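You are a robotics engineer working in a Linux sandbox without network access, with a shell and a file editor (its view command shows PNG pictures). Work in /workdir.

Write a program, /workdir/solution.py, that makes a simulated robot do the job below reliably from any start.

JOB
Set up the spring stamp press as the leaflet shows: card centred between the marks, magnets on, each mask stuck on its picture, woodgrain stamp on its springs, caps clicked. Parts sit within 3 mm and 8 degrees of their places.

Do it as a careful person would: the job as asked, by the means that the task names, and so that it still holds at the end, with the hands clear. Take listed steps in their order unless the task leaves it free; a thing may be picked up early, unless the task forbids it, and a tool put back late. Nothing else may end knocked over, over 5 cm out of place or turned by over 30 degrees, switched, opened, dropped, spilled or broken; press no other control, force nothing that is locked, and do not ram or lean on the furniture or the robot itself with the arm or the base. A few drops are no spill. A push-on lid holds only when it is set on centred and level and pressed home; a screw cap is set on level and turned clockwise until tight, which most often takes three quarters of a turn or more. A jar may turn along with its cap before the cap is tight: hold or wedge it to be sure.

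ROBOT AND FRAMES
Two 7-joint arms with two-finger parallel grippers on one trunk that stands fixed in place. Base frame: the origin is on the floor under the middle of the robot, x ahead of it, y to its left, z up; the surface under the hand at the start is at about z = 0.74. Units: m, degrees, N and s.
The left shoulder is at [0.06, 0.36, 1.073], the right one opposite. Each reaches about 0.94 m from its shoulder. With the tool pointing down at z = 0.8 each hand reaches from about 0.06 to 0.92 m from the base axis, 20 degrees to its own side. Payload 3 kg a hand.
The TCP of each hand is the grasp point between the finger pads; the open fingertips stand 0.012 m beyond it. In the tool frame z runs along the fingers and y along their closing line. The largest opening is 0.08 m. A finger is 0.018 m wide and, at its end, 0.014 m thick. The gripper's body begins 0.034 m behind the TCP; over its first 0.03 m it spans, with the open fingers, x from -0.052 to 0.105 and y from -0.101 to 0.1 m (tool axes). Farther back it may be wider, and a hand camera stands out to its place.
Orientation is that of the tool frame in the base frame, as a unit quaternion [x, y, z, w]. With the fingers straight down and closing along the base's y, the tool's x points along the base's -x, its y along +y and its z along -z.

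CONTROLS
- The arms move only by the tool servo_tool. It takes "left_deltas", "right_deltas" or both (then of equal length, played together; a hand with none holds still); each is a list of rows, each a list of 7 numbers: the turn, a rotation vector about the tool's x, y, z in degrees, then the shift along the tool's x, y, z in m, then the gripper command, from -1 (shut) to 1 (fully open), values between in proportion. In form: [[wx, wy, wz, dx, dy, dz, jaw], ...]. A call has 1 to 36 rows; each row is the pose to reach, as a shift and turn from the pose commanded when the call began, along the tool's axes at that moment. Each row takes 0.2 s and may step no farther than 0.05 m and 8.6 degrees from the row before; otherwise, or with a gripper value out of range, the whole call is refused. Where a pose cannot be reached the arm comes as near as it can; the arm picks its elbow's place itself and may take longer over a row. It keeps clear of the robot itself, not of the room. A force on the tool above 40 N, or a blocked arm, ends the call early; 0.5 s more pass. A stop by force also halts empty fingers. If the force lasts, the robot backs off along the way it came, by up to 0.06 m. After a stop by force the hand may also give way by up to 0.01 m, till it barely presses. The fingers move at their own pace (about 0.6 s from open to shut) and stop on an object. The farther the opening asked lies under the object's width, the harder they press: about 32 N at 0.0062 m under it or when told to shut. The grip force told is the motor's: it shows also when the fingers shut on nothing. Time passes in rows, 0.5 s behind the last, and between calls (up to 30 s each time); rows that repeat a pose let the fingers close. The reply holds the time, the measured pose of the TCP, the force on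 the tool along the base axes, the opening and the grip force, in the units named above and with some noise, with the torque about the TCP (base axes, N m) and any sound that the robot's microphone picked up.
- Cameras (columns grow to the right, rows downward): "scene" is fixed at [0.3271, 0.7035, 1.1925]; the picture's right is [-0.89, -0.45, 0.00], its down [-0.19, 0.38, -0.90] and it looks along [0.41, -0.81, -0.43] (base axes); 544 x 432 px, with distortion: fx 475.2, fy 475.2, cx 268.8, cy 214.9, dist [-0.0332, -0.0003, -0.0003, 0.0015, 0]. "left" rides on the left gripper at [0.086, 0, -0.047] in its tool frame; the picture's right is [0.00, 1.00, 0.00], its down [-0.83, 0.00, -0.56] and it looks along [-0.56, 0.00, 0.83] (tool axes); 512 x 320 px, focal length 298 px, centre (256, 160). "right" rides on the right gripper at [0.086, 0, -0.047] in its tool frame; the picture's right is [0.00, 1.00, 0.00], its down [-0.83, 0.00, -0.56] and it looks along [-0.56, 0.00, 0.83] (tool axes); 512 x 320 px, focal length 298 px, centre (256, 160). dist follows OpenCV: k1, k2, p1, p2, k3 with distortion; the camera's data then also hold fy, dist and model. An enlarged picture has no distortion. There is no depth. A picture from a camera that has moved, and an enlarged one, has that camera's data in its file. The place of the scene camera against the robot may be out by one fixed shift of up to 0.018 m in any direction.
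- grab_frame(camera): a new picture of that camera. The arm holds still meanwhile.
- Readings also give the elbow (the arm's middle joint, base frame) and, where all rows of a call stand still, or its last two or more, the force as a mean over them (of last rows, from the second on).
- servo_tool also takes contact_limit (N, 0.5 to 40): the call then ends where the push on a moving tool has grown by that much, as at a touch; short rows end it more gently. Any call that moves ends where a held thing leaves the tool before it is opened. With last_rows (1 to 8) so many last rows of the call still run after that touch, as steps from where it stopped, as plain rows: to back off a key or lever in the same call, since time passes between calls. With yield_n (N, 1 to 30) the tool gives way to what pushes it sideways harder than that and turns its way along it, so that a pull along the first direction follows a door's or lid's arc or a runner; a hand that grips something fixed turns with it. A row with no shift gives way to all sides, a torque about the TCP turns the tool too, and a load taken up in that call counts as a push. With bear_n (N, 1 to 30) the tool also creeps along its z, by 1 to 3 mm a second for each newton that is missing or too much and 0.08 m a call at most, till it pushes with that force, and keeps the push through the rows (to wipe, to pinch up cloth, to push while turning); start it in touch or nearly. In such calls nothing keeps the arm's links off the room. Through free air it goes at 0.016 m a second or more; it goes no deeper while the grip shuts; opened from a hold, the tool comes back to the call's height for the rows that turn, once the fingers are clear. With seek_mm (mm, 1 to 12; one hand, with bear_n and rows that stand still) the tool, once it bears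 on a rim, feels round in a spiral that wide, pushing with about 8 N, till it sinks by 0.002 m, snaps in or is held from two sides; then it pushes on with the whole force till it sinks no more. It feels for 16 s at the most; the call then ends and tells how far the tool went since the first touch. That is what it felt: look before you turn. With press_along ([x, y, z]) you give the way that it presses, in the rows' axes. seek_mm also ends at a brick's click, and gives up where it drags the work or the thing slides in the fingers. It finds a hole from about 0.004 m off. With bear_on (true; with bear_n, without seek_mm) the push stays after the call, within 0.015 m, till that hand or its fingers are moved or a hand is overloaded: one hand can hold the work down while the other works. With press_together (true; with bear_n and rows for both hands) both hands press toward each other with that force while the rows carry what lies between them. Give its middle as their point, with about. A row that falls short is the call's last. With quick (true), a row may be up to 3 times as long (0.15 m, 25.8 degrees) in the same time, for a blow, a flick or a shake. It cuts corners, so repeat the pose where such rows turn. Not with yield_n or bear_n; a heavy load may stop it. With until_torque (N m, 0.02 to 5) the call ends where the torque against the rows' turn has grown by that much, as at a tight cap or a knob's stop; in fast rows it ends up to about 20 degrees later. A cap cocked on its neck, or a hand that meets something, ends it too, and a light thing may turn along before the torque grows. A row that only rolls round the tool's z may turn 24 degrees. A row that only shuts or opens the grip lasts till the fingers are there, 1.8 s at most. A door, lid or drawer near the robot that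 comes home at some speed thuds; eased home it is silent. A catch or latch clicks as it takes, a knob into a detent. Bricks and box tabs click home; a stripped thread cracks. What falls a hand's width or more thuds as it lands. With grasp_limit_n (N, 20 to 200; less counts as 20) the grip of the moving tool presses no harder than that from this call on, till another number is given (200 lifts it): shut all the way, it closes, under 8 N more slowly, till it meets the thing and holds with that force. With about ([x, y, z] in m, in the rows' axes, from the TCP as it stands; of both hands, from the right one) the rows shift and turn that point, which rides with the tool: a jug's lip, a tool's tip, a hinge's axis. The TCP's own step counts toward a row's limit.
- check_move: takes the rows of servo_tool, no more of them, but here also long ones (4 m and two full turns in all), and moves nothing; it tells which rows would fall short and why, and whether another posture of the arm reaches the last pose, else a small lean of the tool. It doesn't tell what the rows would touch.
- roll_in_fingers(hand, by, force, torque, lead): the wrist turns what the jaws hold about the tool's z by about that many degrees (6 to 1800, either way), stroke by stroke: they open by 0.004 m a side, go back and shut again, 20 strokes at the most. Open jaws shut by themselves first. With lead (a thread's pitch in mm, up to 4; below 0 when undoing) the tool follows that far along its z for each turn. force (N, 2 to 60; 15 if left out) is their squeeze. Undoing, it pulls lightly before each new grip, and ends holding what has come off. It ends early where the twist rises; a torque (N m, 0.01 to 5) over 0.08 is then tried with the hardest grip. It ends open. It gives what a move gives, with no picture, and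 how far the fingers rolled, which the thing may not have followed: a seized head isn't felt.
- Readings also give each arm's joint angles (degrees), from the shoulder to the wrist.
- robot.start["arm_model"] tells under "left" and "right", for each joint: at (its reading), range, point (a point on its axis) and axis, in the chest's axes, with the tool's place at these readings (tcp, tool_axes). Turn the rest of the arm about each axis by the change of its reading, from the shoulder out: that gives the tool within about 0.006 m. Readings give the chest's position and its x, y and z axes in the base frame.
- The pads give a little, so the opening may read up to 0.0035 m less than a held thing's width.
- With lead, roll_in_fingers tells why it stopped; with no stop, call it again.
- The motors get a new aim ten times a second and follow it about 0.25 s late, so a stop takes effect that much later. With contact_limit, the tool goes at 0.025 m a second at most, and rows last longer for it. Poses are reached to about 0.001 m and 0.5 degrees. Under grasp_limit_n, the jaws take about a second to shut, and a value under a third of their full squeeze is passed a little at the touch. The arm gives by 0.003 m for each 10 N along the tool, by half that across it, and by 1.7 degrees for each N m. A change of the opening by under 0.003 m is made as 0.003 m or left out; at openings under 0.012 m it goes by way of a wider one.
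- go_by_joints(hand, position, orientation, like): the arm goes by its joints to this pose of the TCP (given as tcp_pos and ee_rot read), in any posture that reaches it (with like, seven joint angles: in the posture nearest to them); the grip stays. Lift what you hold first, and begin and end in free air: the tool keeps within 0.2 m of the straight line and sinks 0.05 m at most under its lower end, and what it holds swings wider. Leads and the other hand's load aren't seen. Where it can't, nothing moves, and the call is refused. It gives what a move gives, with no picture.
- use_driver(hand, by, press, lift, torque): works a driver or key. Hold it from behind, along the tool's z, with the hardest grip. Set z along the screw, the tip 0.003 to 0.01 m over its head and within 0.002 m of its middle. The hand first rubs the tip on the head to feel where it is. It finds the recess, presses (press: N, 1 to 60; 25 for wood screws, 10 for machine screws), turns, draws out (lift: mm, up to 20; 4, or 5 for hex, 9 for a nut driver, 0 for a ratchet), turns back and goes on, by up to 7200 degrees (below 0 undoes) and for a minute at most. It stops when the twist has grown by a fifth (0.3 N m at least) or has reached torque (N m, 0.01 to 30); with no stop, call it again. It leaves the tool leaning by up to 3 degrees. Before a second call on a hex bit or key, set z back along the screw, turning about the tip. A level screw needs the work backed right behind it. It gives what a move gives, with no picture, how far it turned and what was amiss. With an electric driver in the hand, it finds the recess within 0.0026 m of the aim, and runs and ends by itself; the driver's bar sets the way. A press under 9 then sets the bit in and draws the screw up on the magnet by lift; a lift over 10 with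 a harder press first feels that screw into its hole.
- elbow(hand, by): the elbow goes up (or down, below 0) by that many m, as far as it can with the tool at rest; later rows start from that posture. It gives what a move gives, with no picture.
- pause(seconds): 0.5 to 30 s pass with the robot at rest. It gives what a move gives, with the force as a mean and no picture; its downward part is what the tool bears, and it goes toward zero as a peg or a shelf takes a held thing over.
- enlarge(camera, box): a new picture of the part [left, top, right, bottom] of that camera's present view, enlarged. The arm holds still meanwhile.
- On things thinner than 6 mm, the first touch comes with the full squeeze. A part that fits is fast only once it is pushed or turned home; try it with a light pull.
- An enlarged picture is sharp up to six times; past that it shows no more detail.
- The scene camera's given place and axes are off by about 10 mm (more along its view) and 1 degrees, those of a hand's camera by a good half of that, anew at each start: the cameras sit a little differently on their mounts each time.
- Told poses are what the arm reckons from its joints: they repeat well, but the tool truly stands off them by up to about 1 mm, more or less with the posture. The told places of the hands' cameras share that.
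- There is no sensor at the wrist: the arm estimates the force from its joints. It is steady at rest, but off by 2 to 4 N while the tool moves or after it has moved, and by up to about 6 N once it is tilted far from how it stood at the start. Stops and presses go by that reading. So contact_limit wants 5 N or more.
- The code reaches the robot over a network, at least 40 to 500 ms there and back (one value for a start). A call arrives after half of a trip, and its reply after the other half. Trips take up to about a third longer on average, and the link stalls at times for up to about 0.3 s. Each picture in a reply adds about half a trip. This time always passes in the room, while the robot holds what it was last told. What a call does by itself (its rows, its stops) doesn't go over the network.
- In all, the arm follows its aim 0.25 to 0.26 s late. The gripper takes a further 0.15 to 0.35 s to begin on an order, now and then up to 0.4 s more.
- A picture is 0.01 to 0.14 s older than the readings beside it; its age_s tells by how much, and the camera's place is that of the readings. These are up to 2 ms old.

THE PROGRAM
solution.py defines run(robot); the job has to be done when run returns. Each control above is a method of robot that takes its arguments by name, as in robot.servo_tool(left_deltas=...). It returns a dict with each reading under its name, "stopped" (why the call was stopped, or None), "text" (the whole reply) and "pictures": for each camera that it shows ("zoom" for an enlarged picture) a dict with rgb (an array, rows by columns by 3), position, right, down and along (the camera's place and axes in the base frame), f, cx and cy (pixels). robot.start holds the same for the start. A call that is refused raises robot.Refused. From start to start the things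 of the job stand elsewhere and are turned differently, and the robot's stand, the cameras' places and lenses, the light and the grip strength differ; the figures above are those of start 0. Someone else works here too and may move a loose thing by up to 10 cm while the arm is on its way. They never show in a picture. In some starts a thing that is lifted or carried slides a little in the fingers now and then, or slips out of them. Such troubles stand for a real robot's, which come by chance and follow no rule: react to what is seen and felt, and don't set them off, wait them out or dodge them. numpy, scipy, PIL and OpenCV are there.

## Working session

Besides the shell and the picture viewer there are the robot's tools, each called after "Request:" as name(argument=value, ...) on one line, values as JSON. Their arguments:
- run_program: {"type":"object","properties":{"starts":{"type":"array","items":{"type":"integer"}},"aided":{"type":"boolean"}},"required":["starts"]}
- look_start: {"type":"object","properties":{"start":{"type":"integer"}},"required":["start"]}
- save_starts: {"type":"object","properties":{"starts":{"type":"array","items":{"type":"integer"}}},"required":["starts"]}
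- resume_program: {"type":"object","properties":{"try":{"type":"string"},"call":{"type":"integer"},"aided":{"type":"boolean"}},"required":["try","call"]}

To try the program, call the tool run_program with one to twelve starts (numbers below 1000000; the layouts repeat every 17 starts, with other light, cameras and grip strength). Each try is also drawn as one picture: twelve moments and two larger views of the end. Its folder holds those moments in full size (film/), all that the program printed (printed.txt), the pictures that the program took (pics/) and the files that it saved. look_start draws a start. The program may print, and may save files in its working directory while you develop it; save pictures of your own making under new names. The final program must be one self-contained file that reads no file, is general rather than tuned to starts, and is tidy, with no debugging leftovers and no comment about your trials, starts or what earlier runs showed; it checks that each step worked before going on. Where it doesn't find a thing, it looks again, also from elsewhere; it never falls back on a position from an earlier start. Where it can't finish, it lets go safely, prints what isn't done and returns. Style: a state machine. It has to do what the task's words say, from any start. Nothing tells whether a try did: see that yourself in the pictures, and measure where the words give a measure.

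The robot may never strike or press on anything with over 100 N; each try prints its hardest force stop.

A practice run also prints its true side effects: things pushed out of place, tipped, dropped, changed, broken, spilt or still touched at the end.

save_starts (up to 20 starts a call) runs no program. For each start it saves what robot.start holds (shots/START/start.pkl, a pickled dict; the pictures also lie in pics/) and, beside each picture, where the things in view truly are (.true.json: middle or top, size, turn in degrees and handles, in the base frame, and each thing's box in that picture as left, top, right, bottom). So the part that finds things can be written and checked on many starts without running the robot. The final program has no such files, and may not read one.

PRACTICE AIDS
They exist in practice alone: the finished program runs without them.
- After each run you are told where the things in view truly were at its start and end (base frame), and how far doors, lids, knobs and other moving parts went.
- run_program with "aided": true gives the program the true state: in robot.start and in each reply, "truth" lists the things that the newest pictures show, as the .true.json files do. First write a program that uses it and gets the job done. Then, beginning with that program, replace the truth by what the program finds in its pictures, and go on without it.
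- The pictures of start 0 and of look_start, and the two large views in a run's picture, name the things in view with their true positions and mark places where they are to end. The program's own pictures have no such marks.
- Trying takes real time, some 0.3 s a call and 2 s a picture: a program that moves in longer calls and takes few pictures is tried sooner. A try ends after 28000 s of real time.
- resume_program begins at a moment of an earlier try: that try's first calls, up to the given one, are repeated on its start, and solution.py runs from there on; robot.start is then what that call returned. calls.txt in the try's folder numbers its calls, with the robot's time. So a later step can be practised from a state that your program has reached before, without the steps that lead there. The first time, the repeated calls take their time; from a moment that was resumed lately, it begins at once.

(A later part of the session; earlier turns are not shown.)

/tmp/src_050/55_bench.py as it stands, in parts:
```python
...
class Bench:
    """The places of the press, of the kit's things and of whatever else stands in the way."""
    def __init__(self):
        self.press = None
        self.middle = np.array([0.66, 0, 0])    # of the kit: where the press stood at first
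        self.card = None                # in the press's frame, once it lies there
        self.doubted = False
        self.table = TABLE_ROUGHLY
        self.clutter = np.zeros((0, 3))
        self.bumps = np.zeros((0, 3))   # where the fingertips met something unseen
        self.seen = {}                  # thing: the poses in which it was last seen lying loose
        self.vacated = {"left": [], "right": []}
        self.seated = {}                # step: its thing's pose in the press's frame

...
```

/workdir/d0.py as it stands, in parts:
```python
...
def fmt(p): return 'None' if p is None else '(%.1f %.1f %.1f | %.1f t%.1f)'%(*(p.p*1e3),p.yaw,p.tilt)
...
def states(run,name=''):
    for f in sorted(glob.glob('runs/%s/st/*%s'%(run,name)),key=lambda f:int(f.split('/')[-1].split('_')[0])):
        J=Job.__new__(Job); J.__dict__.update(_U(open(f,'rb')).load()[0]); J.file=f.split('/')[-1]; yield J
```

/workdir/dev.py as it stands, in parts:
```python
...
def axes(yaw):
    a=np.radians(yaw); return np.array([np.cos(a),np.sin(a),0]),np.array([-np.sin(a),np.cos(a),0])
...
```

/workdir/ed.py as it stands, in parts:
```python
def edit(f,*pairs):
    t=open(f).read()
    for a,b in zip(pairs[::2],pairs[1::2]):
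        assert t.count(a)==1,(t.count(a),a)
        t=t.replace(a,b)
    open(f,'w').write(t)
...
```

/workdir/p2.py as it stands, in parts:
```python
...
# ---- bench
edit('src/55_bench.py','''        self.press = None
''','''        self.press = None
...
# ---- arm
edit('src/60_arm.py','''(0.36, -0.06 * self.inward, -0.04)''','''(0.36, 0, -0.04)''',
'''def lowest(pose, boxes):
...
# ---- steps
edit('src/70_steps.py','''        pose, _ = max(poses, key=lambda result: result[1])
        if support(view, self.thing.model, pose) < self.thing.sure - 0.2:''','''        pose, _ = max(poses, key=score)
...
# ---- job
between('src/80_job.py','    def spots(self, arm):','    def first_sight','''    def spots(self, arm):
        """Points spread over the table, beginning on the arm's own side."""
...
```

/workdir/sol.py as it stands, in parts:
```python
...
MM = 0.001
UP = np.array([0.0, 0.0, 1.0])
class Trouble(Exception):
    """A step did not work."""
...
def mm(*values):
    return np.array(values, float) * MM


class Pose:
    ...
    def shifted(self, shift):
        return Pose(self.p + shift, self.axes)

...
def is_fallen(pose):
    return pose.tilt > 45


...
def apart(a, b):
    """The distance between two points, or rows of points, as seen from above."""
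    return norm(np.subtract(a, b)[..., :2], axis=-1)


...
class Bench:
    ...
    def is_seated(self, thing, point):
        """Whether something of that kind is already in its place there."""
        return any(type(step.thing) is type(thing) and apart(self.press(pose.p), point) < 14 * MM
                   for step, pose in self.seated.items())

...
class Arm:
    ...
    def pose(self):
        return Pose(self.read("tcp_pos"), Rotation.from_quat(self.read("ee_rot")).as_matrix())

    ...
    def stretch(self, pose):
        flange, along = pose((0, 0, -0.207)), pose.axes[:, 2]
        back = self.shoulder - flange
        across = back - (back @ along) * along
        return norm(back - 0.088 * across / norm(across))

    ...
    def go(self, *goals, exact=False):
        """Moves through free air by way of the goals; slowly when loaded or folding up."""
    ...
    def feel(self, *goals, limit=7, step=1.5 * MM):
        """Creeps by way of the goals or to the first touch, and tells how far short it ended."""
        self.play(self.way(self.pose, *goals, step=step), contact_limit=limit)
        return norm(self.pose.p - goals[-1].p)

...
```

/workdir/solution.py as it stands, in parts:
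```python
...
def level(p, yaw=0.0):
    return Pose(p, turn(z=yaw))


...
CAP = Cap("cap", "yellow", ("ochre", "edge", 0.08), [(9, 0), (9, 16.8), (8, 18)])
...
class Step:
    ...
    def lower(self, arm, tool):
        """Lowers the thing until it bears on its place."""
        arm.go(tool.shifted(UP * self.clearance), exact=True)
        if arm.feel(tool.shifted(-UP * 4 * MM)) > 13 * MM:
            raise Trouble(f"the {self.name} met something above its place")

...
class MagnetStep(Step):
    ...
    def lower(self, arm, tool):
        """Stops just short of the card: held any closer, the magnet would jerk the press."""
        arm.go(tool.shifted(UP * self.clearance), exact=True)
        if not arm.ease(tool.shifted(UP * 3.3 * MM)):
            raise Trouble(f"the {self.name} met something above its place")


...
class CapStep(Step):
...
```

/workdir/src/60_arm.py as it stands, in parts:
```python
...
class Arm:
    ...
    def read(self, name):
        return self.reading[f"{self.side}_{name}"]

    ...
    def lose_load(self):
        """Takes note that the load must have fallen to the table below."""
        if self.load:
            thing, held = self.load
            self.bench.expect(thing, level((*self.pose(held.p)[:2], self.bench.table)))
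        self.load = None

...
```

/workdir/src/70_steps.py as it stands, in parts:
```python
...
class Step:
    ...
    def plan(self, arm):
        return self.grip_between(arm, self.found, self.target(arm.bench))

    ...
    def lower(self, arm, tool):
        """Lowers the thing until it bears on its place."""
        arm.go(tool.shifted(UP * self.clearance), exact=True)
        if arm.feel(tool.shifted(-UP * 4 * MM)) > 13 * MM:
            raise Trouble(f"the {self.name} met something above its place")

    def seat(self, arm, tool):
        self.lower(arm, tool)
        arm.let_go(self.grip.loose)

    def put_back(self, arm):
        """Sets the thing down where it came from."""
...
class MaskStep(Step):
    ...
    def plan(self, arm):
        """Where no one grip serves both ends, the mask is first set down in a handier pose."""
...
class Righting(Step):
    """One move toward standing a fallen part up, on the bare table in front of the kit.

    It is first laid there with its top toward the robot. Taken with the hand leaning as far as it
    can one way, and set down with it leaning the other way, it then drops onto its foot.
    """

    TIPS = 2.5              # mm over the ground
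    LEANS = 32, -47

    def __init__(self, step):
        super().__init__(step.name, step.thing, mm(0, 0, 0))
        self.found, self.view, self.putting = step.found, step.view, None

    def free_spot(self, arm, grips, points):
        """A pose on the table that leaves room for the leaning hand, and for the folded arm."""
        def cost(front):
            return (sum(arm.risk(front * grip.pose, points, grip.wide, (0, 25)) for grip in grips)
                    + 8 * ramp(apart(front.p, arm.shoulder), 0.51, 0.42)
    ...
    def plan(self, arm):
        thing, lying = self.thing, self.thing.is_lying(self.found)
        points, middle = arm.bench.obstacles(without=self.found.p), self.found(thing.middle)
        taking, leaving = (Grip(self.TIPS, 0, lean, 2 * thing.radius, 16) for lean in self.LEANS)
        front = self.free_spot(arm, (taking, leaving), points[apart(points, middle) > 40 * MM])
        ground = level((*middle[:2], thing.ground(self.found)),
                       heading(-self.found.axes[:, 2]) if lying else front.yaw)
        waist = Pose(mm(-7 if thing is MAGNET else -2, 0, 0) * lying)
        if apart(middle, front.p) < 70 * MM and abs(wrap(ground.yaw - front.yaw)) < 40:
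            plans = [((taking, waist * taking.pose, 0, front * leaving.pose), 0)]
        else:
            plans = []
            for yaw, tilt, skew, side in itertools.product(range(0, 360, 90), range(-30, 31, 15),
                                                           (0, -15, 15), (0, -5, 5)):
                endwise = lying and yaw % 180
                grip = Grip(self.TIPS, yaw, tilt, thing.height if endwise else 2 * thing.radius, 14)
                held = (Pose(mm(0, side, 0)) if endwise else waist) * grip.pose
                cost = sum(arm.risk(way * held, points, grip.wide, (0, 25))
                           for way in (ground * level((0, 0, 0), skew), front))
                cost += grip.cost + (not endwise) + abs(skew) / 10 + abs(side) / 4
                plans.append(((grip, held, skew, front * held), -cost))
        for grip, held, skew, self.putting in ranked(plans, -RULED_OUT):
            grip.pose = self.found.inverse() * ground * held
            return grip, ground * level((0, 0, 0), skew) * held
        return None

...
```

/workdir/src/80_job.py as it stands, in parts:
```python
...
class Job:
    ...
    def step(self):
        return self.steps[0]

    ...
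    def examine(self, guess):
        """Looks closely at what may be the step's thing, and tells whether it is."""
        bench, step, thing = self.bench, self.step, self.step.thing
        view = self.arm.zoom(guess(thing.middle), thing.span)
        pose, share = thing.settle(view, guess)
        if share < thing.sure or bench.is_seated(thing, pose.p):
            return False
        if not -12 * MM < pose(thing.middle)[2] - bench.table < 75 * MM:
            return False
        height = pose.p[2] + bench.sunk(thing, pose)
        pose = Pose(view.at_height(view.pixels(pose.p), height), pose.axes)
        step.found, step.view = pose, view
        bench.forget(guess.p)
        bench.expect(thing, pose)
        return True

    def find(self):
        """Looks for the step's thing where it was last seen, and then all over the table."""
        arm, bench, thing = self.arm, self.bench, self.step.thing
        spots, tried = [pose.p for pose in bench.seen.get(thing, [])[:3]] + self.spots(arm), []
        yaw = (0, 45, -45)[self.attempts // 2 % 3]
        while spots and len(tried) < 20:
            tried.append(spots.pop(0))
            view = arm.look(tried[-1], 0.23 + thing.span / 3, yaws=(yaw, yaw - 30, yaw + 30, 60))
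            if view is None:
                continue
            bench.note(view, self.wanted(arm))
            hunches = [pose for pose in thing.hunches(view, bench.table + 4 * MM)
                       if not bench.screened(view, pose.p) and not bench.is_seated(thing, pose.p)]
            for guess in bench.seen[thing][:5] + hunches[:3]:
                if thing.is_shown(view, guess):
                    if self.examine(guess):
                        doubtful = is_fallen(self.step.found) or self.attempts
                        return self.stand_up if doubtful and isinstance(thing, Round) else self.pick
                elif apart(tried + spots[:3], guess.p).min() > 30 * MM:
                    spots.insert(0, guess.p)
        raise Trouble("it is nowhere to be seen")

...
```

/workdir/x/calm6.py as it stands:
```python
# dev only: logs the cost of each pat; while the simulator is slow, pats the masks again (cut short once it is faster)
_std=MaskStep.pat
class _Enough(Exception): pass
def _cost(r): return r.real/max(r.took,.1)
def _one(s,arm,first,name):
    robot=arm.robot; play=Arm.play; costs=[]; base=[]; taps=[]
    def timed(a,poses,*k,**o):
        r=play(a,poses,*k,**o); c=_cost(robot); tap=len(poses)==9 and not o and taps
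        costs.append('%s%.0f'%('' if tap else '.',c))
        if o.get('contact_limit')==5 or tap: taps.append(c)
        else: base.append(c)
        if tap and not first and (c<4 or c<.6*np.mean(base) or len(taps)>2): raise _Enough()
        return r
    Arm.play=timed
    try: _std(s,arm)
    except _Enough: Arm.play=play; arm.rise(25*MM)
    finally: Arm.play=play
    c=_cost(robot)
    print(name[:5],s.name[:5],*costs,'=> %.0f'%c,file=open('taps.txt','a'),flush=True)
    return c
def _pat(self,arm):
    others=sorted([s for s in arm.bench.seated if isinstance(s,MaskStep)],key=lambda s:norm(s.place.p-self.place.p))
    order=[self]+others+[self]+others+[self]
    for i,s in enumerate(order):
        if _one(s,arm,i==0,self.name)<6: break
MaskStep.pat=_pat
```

```bash
cd /workdir && cat > e_.py <<'E'
from ed import *
edit('src/80_job.py',"if share < thing.sure or bench.is_seated(thing, pose.p):","if share < thing.sure - 0.1 * is_fallen(pose) or bench.is_seated(thing, pose.p):")
edit('src/70_steps.py',"""itertools.product(range(0, 360, 90), range(-30, 31, 15),
                                                           (0, -15, 15), (0, -5, 5)):""","""itertools.product(range(0, 360, 90), self.TILTS,
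                                                           range(-30, 31, 15), (0, -5, 5)):""",
"""    LEANS = 32, -47
""","""    LEANS = 32, -47
    TILTS = -47, -38, -28, -15, 0, 15, 30
""",
"""        arm.go(tool.shifted(UP * self.clearance), exact=True)
        arm.heard.clear()
        short = arm.feel(tool.shifted(-UP * 10 * MM)) - 10 * MM
        if short > 8 * MM:
            raise Trouble(f"the {self.name} did not go over its post")
        for limit in (16, 28):
            if not arm.heard:
                arm.feel(tool.shifted(-UP * 20 * MM), limit=limit)
""","""        \"\"\"Where its bore misses the post, it is tried a little to each side.\"\"\"
        for off in mm((0, 0, 0), (1.6, 0, 0), (-1.6, 0, 0), (0, 1.6, 0), (0, -1.6, 0)):
            aim = tool.shifted(off)
            arm.go(aim.shifted(UP * self.clearance), exact=True)
            arm.heard.clear()
            if arm.feel(aim.shifted(-UP * 10 * MM)) < 18 * MM:
                break
        else:
            raise Trouble(f"the {self.name} did not go over its post")
        for limit in (16, 28):
            if not arm.heard:
                arm.feel(aim.shifted(-UP * 20 * MM), limit=limit)
""")
E
python3 e_.py; ./build; grep -n "def mm" -A4 src/*.py; grep -n "def is_fallen" -A4 src/*.py; grep -n "did not go over" -B4 runs/051_start12/log.txt | cut -c1-170
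cat > t74.py <<'E'
from d0 import *
for run in ('051_start0','051_start7','051_start10','050_start41','050_start44','048_start0','048_start2'):
    for J in list(states(run,'stand_up')):
        a=J.arm; st=J.steps[0]
        if not is_fallen(st.found): continue
        t=time.time(); m=Righting(st); r=m.plan(a); print(run,J.file,fmt(st.found),st.found.axes[:,2].round(2),'d%.0f'%(apart(st.found.p,a.shoulder)*1e3),'plan',r and (fmt(r[1]),r[0].width,round(a.stretch(r[1]),3)),round(time.time()-t,1))
E
python3 t74.py
```

```text
src/20_geometry.py:19:def mm(*values):
src/20_geometry.py-20-    return np.array(values, float) * MM
src/20_geometry.py-21-
src/20_geometry.py-22-
src/20_geometry.py-23-class Pose:
src/20_geometry.py:62:def is_fallen(pose):
src/20_geometry.py-63-    return pose.tilt > 45
src/20_geometry.py-64-
src/20_geometry.py-65-
src/20_geometry.py-66-def box(xs, ys, zs):
35- 353 #191 find:near cap (428.6 90.8 744.7 | 0.0 t0.0) err(-2.4 -2.2 4.7 y0.0 t0/87)
36- 365 #197   pick (430.2 93.0 738.8 | 0.0 t0.0) err(-0.8 -1.0 -32.2 y0.0 t0/87) op 0.017 hand yaw 45 tilt -5 
37- 368 #199   held (0.6 0.6 2.4 | 0.0 t0.1) err(-0.9 -0.4 0.3 y0.0 t0/87) op 0.017 conf (-1.1 -0.0 0.0 | -0.0 t0.0) 0.74
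38- 372 #201     feel short 24.9  [1.1, -0.9, 0.3]
39: 372 #201 !! seat:near cap Trouble('the near cap did not go over its post')
40- 379 #206   card None press (659.9 12.0 753.8 | -90.2 t0.0) -> carry
41- 382 #208   held (0.5 0.5 2.1 | 0.0 t0.1) err(-1.2 -1.0 -0.4 y0.0 t0/87) op 0.017 conf (-0.9 -0.2 0.0 | 0.0 t0.0) 0.69
42- 387 #210     feel short 24.9  [-1.1, -2.3, 0.2]
43: 387 #210 !! seat:near cap Trouble('the near cap did not go over its post')
051_start0 162_stand_up (796.4 -168.8 756.5 | 135.0 t90.0) [-0.97  0.24  0.  ] d761 plan ('(787.6 -166.6 762.5 | -104.1 t180.0)', np.float64(0.018000000000000002), np.float64(0.673)) 1.0
051_start0 191_stand_up (932.6 -219.5 752.5 | -135.0 t90.0) [-0.59 -0.8   0.  ] d884 plan None 0.5
051_start0 203_stand_up (932.8 -221.9 752.5 | -90.0 t90.0) [-0.52 -0.85  0.  ] d884 plan None 0.5
051_start0 215_stand_up (934.9 -223.5 752.5 | -133.9 t90.0) [-0.67 -0.75 -0.  ] d885 plan None 0.5
051_start7 141_stand_up (758.2 -85.8 757.1 | 135.6 t90.0) [-0.73  0.69 -0.  ] d750 plan ('(748.5 -85.4 765.0 | -118.3 t165.0)', np.float64(0.018000000000000002), np.float64(0.627)) 1.1
051_start7 154_stand_up (761.1 -86.2 749.0 | 165.1 t90.0) [-0.74  0.68 -0.  ] d753 plan ('(753.4 -85.0 755.0 | -102.6 t180.0)', np.float64(0.018000000000000002), np.float64(0.667)) 1.1
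051_start7 165_stand_up (757.3 -84.5 757.1 | 135.0 t90.0) [-0.72  0.7   0.  ] d750 plan ('(755.6 -76.8 763.1 | -164.1 t180.0)', np.float64(0.018000000000000002), np.float64(0.671)) 1.1
051_start7 176_stand_up (758.3 -85.5 757.1 | 135.6 t90.0) [-0.73  0.69 -0.  ] d750 plan ('(748.6 -85.1 765.0 | -118.4 t165.0)', np.float64(0.018000000000000002), np.float64(0.627)) 1.1
051_start10 206_stand_up (996.1 -151.5 752.4 | -90.0 t90.0) [-0.31 -0.95  0.  ] d959 plan None 0.5
051_start10 216_stand_up (1000.1 -153.2 752.4 | -131.8 t90.0) [-0.59 -0.81 -0.  ] d963 plan None 0.5
051_start10 281_stand_up (1000.5 -154.2 752.4 | -101.6 t90.0) [-0.54 -0.84 -0.  ] d963 plan None 0.5
051_start10 296_stand_up (999.8 -154.2 752.4 | -135.0 t90.0) [-0.55 -0.83  0.  ] d962 plan None 0.5
050_start41 444_stand_up (576.7 -171.9 756.5 | -135.0 t90.0) [-0. -1.  0.] d550 plan ('(576.6 -180.9 762.5 | 179.8 t180.0)', np.float64(0.018000000000000002), np.float64(0.47)) 0.9
050_start41 462_stand_up (582.2 -172.2 756.5 | -90.0 t90.0) [-0.02 -1.    0.  ] d555 plan ('(581.9 -183.2 762.5 | -91.4 t180.0)', np.float64(0.018000000000000002), np.float64(0.474)) 0.9
050_start41 480_stand_up (439.5 -136.9 756.5 | -141.7 t90.0) [-0.9  -0.44 -0.  ] d440 plan ('(431.4 -140.9 762.5 | -63.8 t180.0)', np.float64(0.018000000000000002), np.float64(0.358)) 0.8
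050_start41 494_stand_up (437.5 -133.1 756.5 | -140.4 t90.0) [-0.87 -0.5  -0.  ] d440 plan ('(429.7 -137.6 762.5 | -60.3 t180.0)', np.float64(0.018000000000000002), np.float64(0.359)) 0.8
050_start41 508_stand_up (438.2 -135.7 756.5 | -142.2 t90.0) [-0.91 -0.42 -0.  ] d440 plan ('(430.0 -139.5 762.5 | -65.4 t180.0)', np.float64(0.018000000000000002), np.float64(0.358)) 0.9
050_start41 522_stand_up (439.3 -136.6 756.5 | -141.6 t90.0) [-0.9  -0.45 -0.  ] d440 plan ('(431.2 -140.6 762.5 | -63.5 t180.0)', np.float64(0.018000000000000002), np.float64(0.358)) 0.9
050_start44 472_stand_up (759.3 -71.6 756.3 | 135.0 t90.0) [-0.68  0.73  0.  ] d756 plan ('(752.4 -66.3 764.2 | -122.0 t165.0)', np.float64(0.018000000000000002), np.float64(0.635)) 1.0
050_start44 499_stand_up (758.5 -70.8 756.3 | 180.0 t90.0) [-0.68  0.73  0.  ] d756 plan ('(752.2 -63.8 764.2 | 117.9 t165.0)', np.float64(0.018000000000000002), np.float64(0.679)) 1.0
050_start44 514_stand_up (759.2 -71.8 756.3 | 135.0 t90.0) [-0.68  0.73  0.  ] d756 plan ('(752.3 -66.5 764.2 | -122.1 t165.0)', np.float64(0.018000000000000002), np.float64(0.635)) 1.0
048_start0 207_stand_up (803.1 -162.7 750.1 | 180.0 t90.0) [-0.99 -0.12  0.  ] d769 plan ('(788.3 -171.2 760.2 | -82.9 t165.0)', np.float64(0.0315), np.float64(0.669)) 0.9
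048_start0 224_stand_up (414.8 -129.5 750.1 | 0.0 t90.0) [0.85 0.52 0.  ] d423 plan ('(428.2 -121.3 758.3 | -58.6 t180.0)', np.float64(0.0315), np.float64(0.367)) 0.7
048_start0 307_stand_up (773.2 -37.3 756.3 | 180.0 t90.0) [-0.99 -0.17  0.  ] d783 plan ('(764.3 -38.8 762.3 | -95.5 t180.0)', np.float64(0.018000000000000002), np.float64(0.694)) 1.0
048_start0 324_stand_up (775.5 -40.2 756.3 | -178.4 t90.0) [-1.   -0.08 -0.  ] d784 plan ('(766.2 -37.5 764.2 | -85.5 t165.0)', np.float64(0.018000000000000002), np.float64(0.682)) 1.0
048_start0 369_stand_up (774.3 -35.0 756.3 | -135.0 t90.0) [-0.98 -0.18  0.  ] d785 plan ('(764.8 -33.3 764.2 | -79.6 t165.0)', np.float64(0.018000000000000002), np.float64(0.687)) 1.0
048_start0 383_stand_up (773.3 -36.7 756.3 | -135.0 t90.0) [-0.99 -0.17  0.  ] d783 plan ('(764.7 -34.8 764.2 | -95.3 t165.0)', np.float64(0.018000000000000002), np.float64(0.674)) 1.0
048_start0 397_stand_up (775.6 -40.3 756.3 | -178.4 t90.0) [-1.   -0.08 -0.  ] d784 plan ('(766.4 -37.6 764.2 | -85.6 t165.0)', np.float64(0.018000000000000002), np.float64(0.682)) 1.0
048_start0 416_stand_up (774.4 -35.2 756.3 | -135.0 t90.0) [-0.99 -0.16  0.  ] d785 plan ('(765.0 -33.3 764.2 | -80.8 t165.0)', np.float64(0.018000000000000002), np.float64(0.686)) 1.0
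048_start2 181_stand_up (847.0 -235.8 750.2 | 135.0 t90.0) [-0.2   0.98  0.  ] d797 plan ('(842.3 -220.7 760.3 | -168.4 t165.0)', np.float64(0.0315), np.float64(0.67)) 0.6
048_start2 198_stand_up (467.3 -64.9 750.2 | 90.0 t90.0) [0.75 0.66 0.  ] d503 plan ('(479.1 -54.5 758.4 | 131.4 t180.0)', np.float64(0.0315), np.float64(0.444)) 0.7
048_start2 216_stand_up (485.7 -35.7 750.2 | -135.0 t90.0) [-0.69 -0.72  0.  ] d535 plan ('(474.9 -47.2 758.4 | 136.4 t180.0)', np.float64(0.0315), np.float64(0.445)) 0.7
048_start2 329_stand_up (779.7 -218.5 756.4 | -45.0 t90.0) [ 0.09 -1.    0.  ] d733 plan ('(780.5 -227.5 762.4 | -174.7 t180.0)', np.float64(0.018000000000000002), np.float64(0.653)) 0.9
048_start2 346_stand_up (784.3 -219.8 756.4 | -90.0 t90.0) [ 0.06 -1.    0.  ] d738 plan ('(784.9 -230.8 762.4 | -86.7 t180.0)', np.float64(0.018000000000000002), np.float64(0.656)) 0.9
048_start2 366_stand_up (483.0 -43.5 756.4 | 180.0 t90.0) [-0.84 -0.54  0.  ] d528 plan ('(475.4 -48.4 762.4 | -57.3 t180.0)', np.float64(0.018000000000000002), np.float64(0.443)) 0.8
048_start2 405_stand_up (482.5 -40.9 756.4 | -141.9 t90.0) [-0.9  -0.43 -0.  ] d529 plan ('(474.4 -44.7 762.4 | -64.6 t180.0)', np.float64(0.018000000000000002), np.float64(0.445)) 0.9
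```

```bash
cd /workdir && cat > e_.py <<'E'
from ed import *
edit('src/55_bench.py',"""        self.vacated =""","""        self.dropped = set()            # the kinds of thing of which one has left the fingers
        self.vacated =""")
edit('src/60_arm.py',"""            thing, held = self.load
            self.bench.expect""","""            thing, held = self.load
            self.bench.dropped.add(thing)
            self.bench.expect""")
edit('src/80_job.py',"doubtful = is_fallen(self.step.found) or self.attempts\n","doubtful = is_fallen(self.step.found) or self.attempts or thing in bench.dropped\n")
E
python3 e_.py; cat x/drop.py | head -30; echo "GUARD=3600; SAVE=True" > x/g.py; ./build x/dev.py x/log.py x/calm6.py x/g.py; python3 -c "import ast;ast.parse(open('solution.py').read())"; cp -r src /tmp/src_052; grep -n "persistent_id" -A8 x/log.py x/dev.py | head -30
cat > t75.py <<'E'
from d0 import *
# smoke test of the new cap lowering with a stub arm
class A:
    heard=[]; n=0
    def go(s,*a,**k): pass
    def feel(s,g,limit=7):
        s.n+=1; print(g.p,limit)
        if s.n==4: s.heard.append('snap')
        return .023 if s.n<3 else .012
st=CapStep('c',100); st.lower(A(),level((.7,0,.81))); print(st.clicked); print(Bench().dropped, CAP in {CAP})
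E
python3 t75.py
```

```text
# forced drops, once for each kind in DROPS
DROPS=globals().get('DROPS',['magnet','spring','cap']); _carry=Step.carry
def _dropping(s,arm):
    if s.thing.name in DROPS and not getattr(s,'layover',None):
        DROPS.remove(s.thing.name); rng=np.random.default_rng(); b=arm.bench; k=rng.uniform(.15,.8)
        p=arm.pose.p*(1-k)+s.target(b).p*k; p[2]=b.table+rng.uniform(.085,.11)
        arm.travel(Pose(p,hand_axes(arm.azimuth(p)+rng.uniform(-30,30),rng.choice([20,28]) if isinstance(s.thing,Round) else 5)))
        d=turn(z=rng.uniform(0,360))@mm(12,0,0); arm.load=None; arm.play([arm.pose.shifted(d*i) for i in range(1,5)],[0,.05,.05,.05])
        open('log.txt','a').write(''); raise Trouble('DROP at %s'%p.round(3))
    return _carry(s,arm)
Step.carry=_dropping
x/log.py:25:        def persistent_id(s,o):
x/log.py-26-            if o is robot: return ('robot',)
x/log.py-27-            if isinstance(o,type) and globals().get(o.__name__) is o: return ('class',o.__name__)
x/log.py-28-            if isinstance(o,(Card,Bar,Round,Mask)): return ('thing',o.name)
x/log.py-29-    class U(pickle.Unpickler):
x/log.py-30-        def persistent_load(s,i): return robot if i[0]=='robot' else globals()[i[1]] if i[0]=='class' else THINGS[i[1]]
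x/log.py-31-    RES=globals().get('RESUME')
x/log.py-32-    if RES:
x/log.py-33-        import glob; d,robot.start,robot.n,name=U(open(glob.glob('/workdir/runs/%s*/st/%d_*'%RES)[0],'rb')).load()
[0.7 0.  0.8] 7
[0.7016 0.     0.8   ] 7
[0.6984 0.     0.8   ] 7
[0.6984 0.     0.79  ] 16
True
set() True
```

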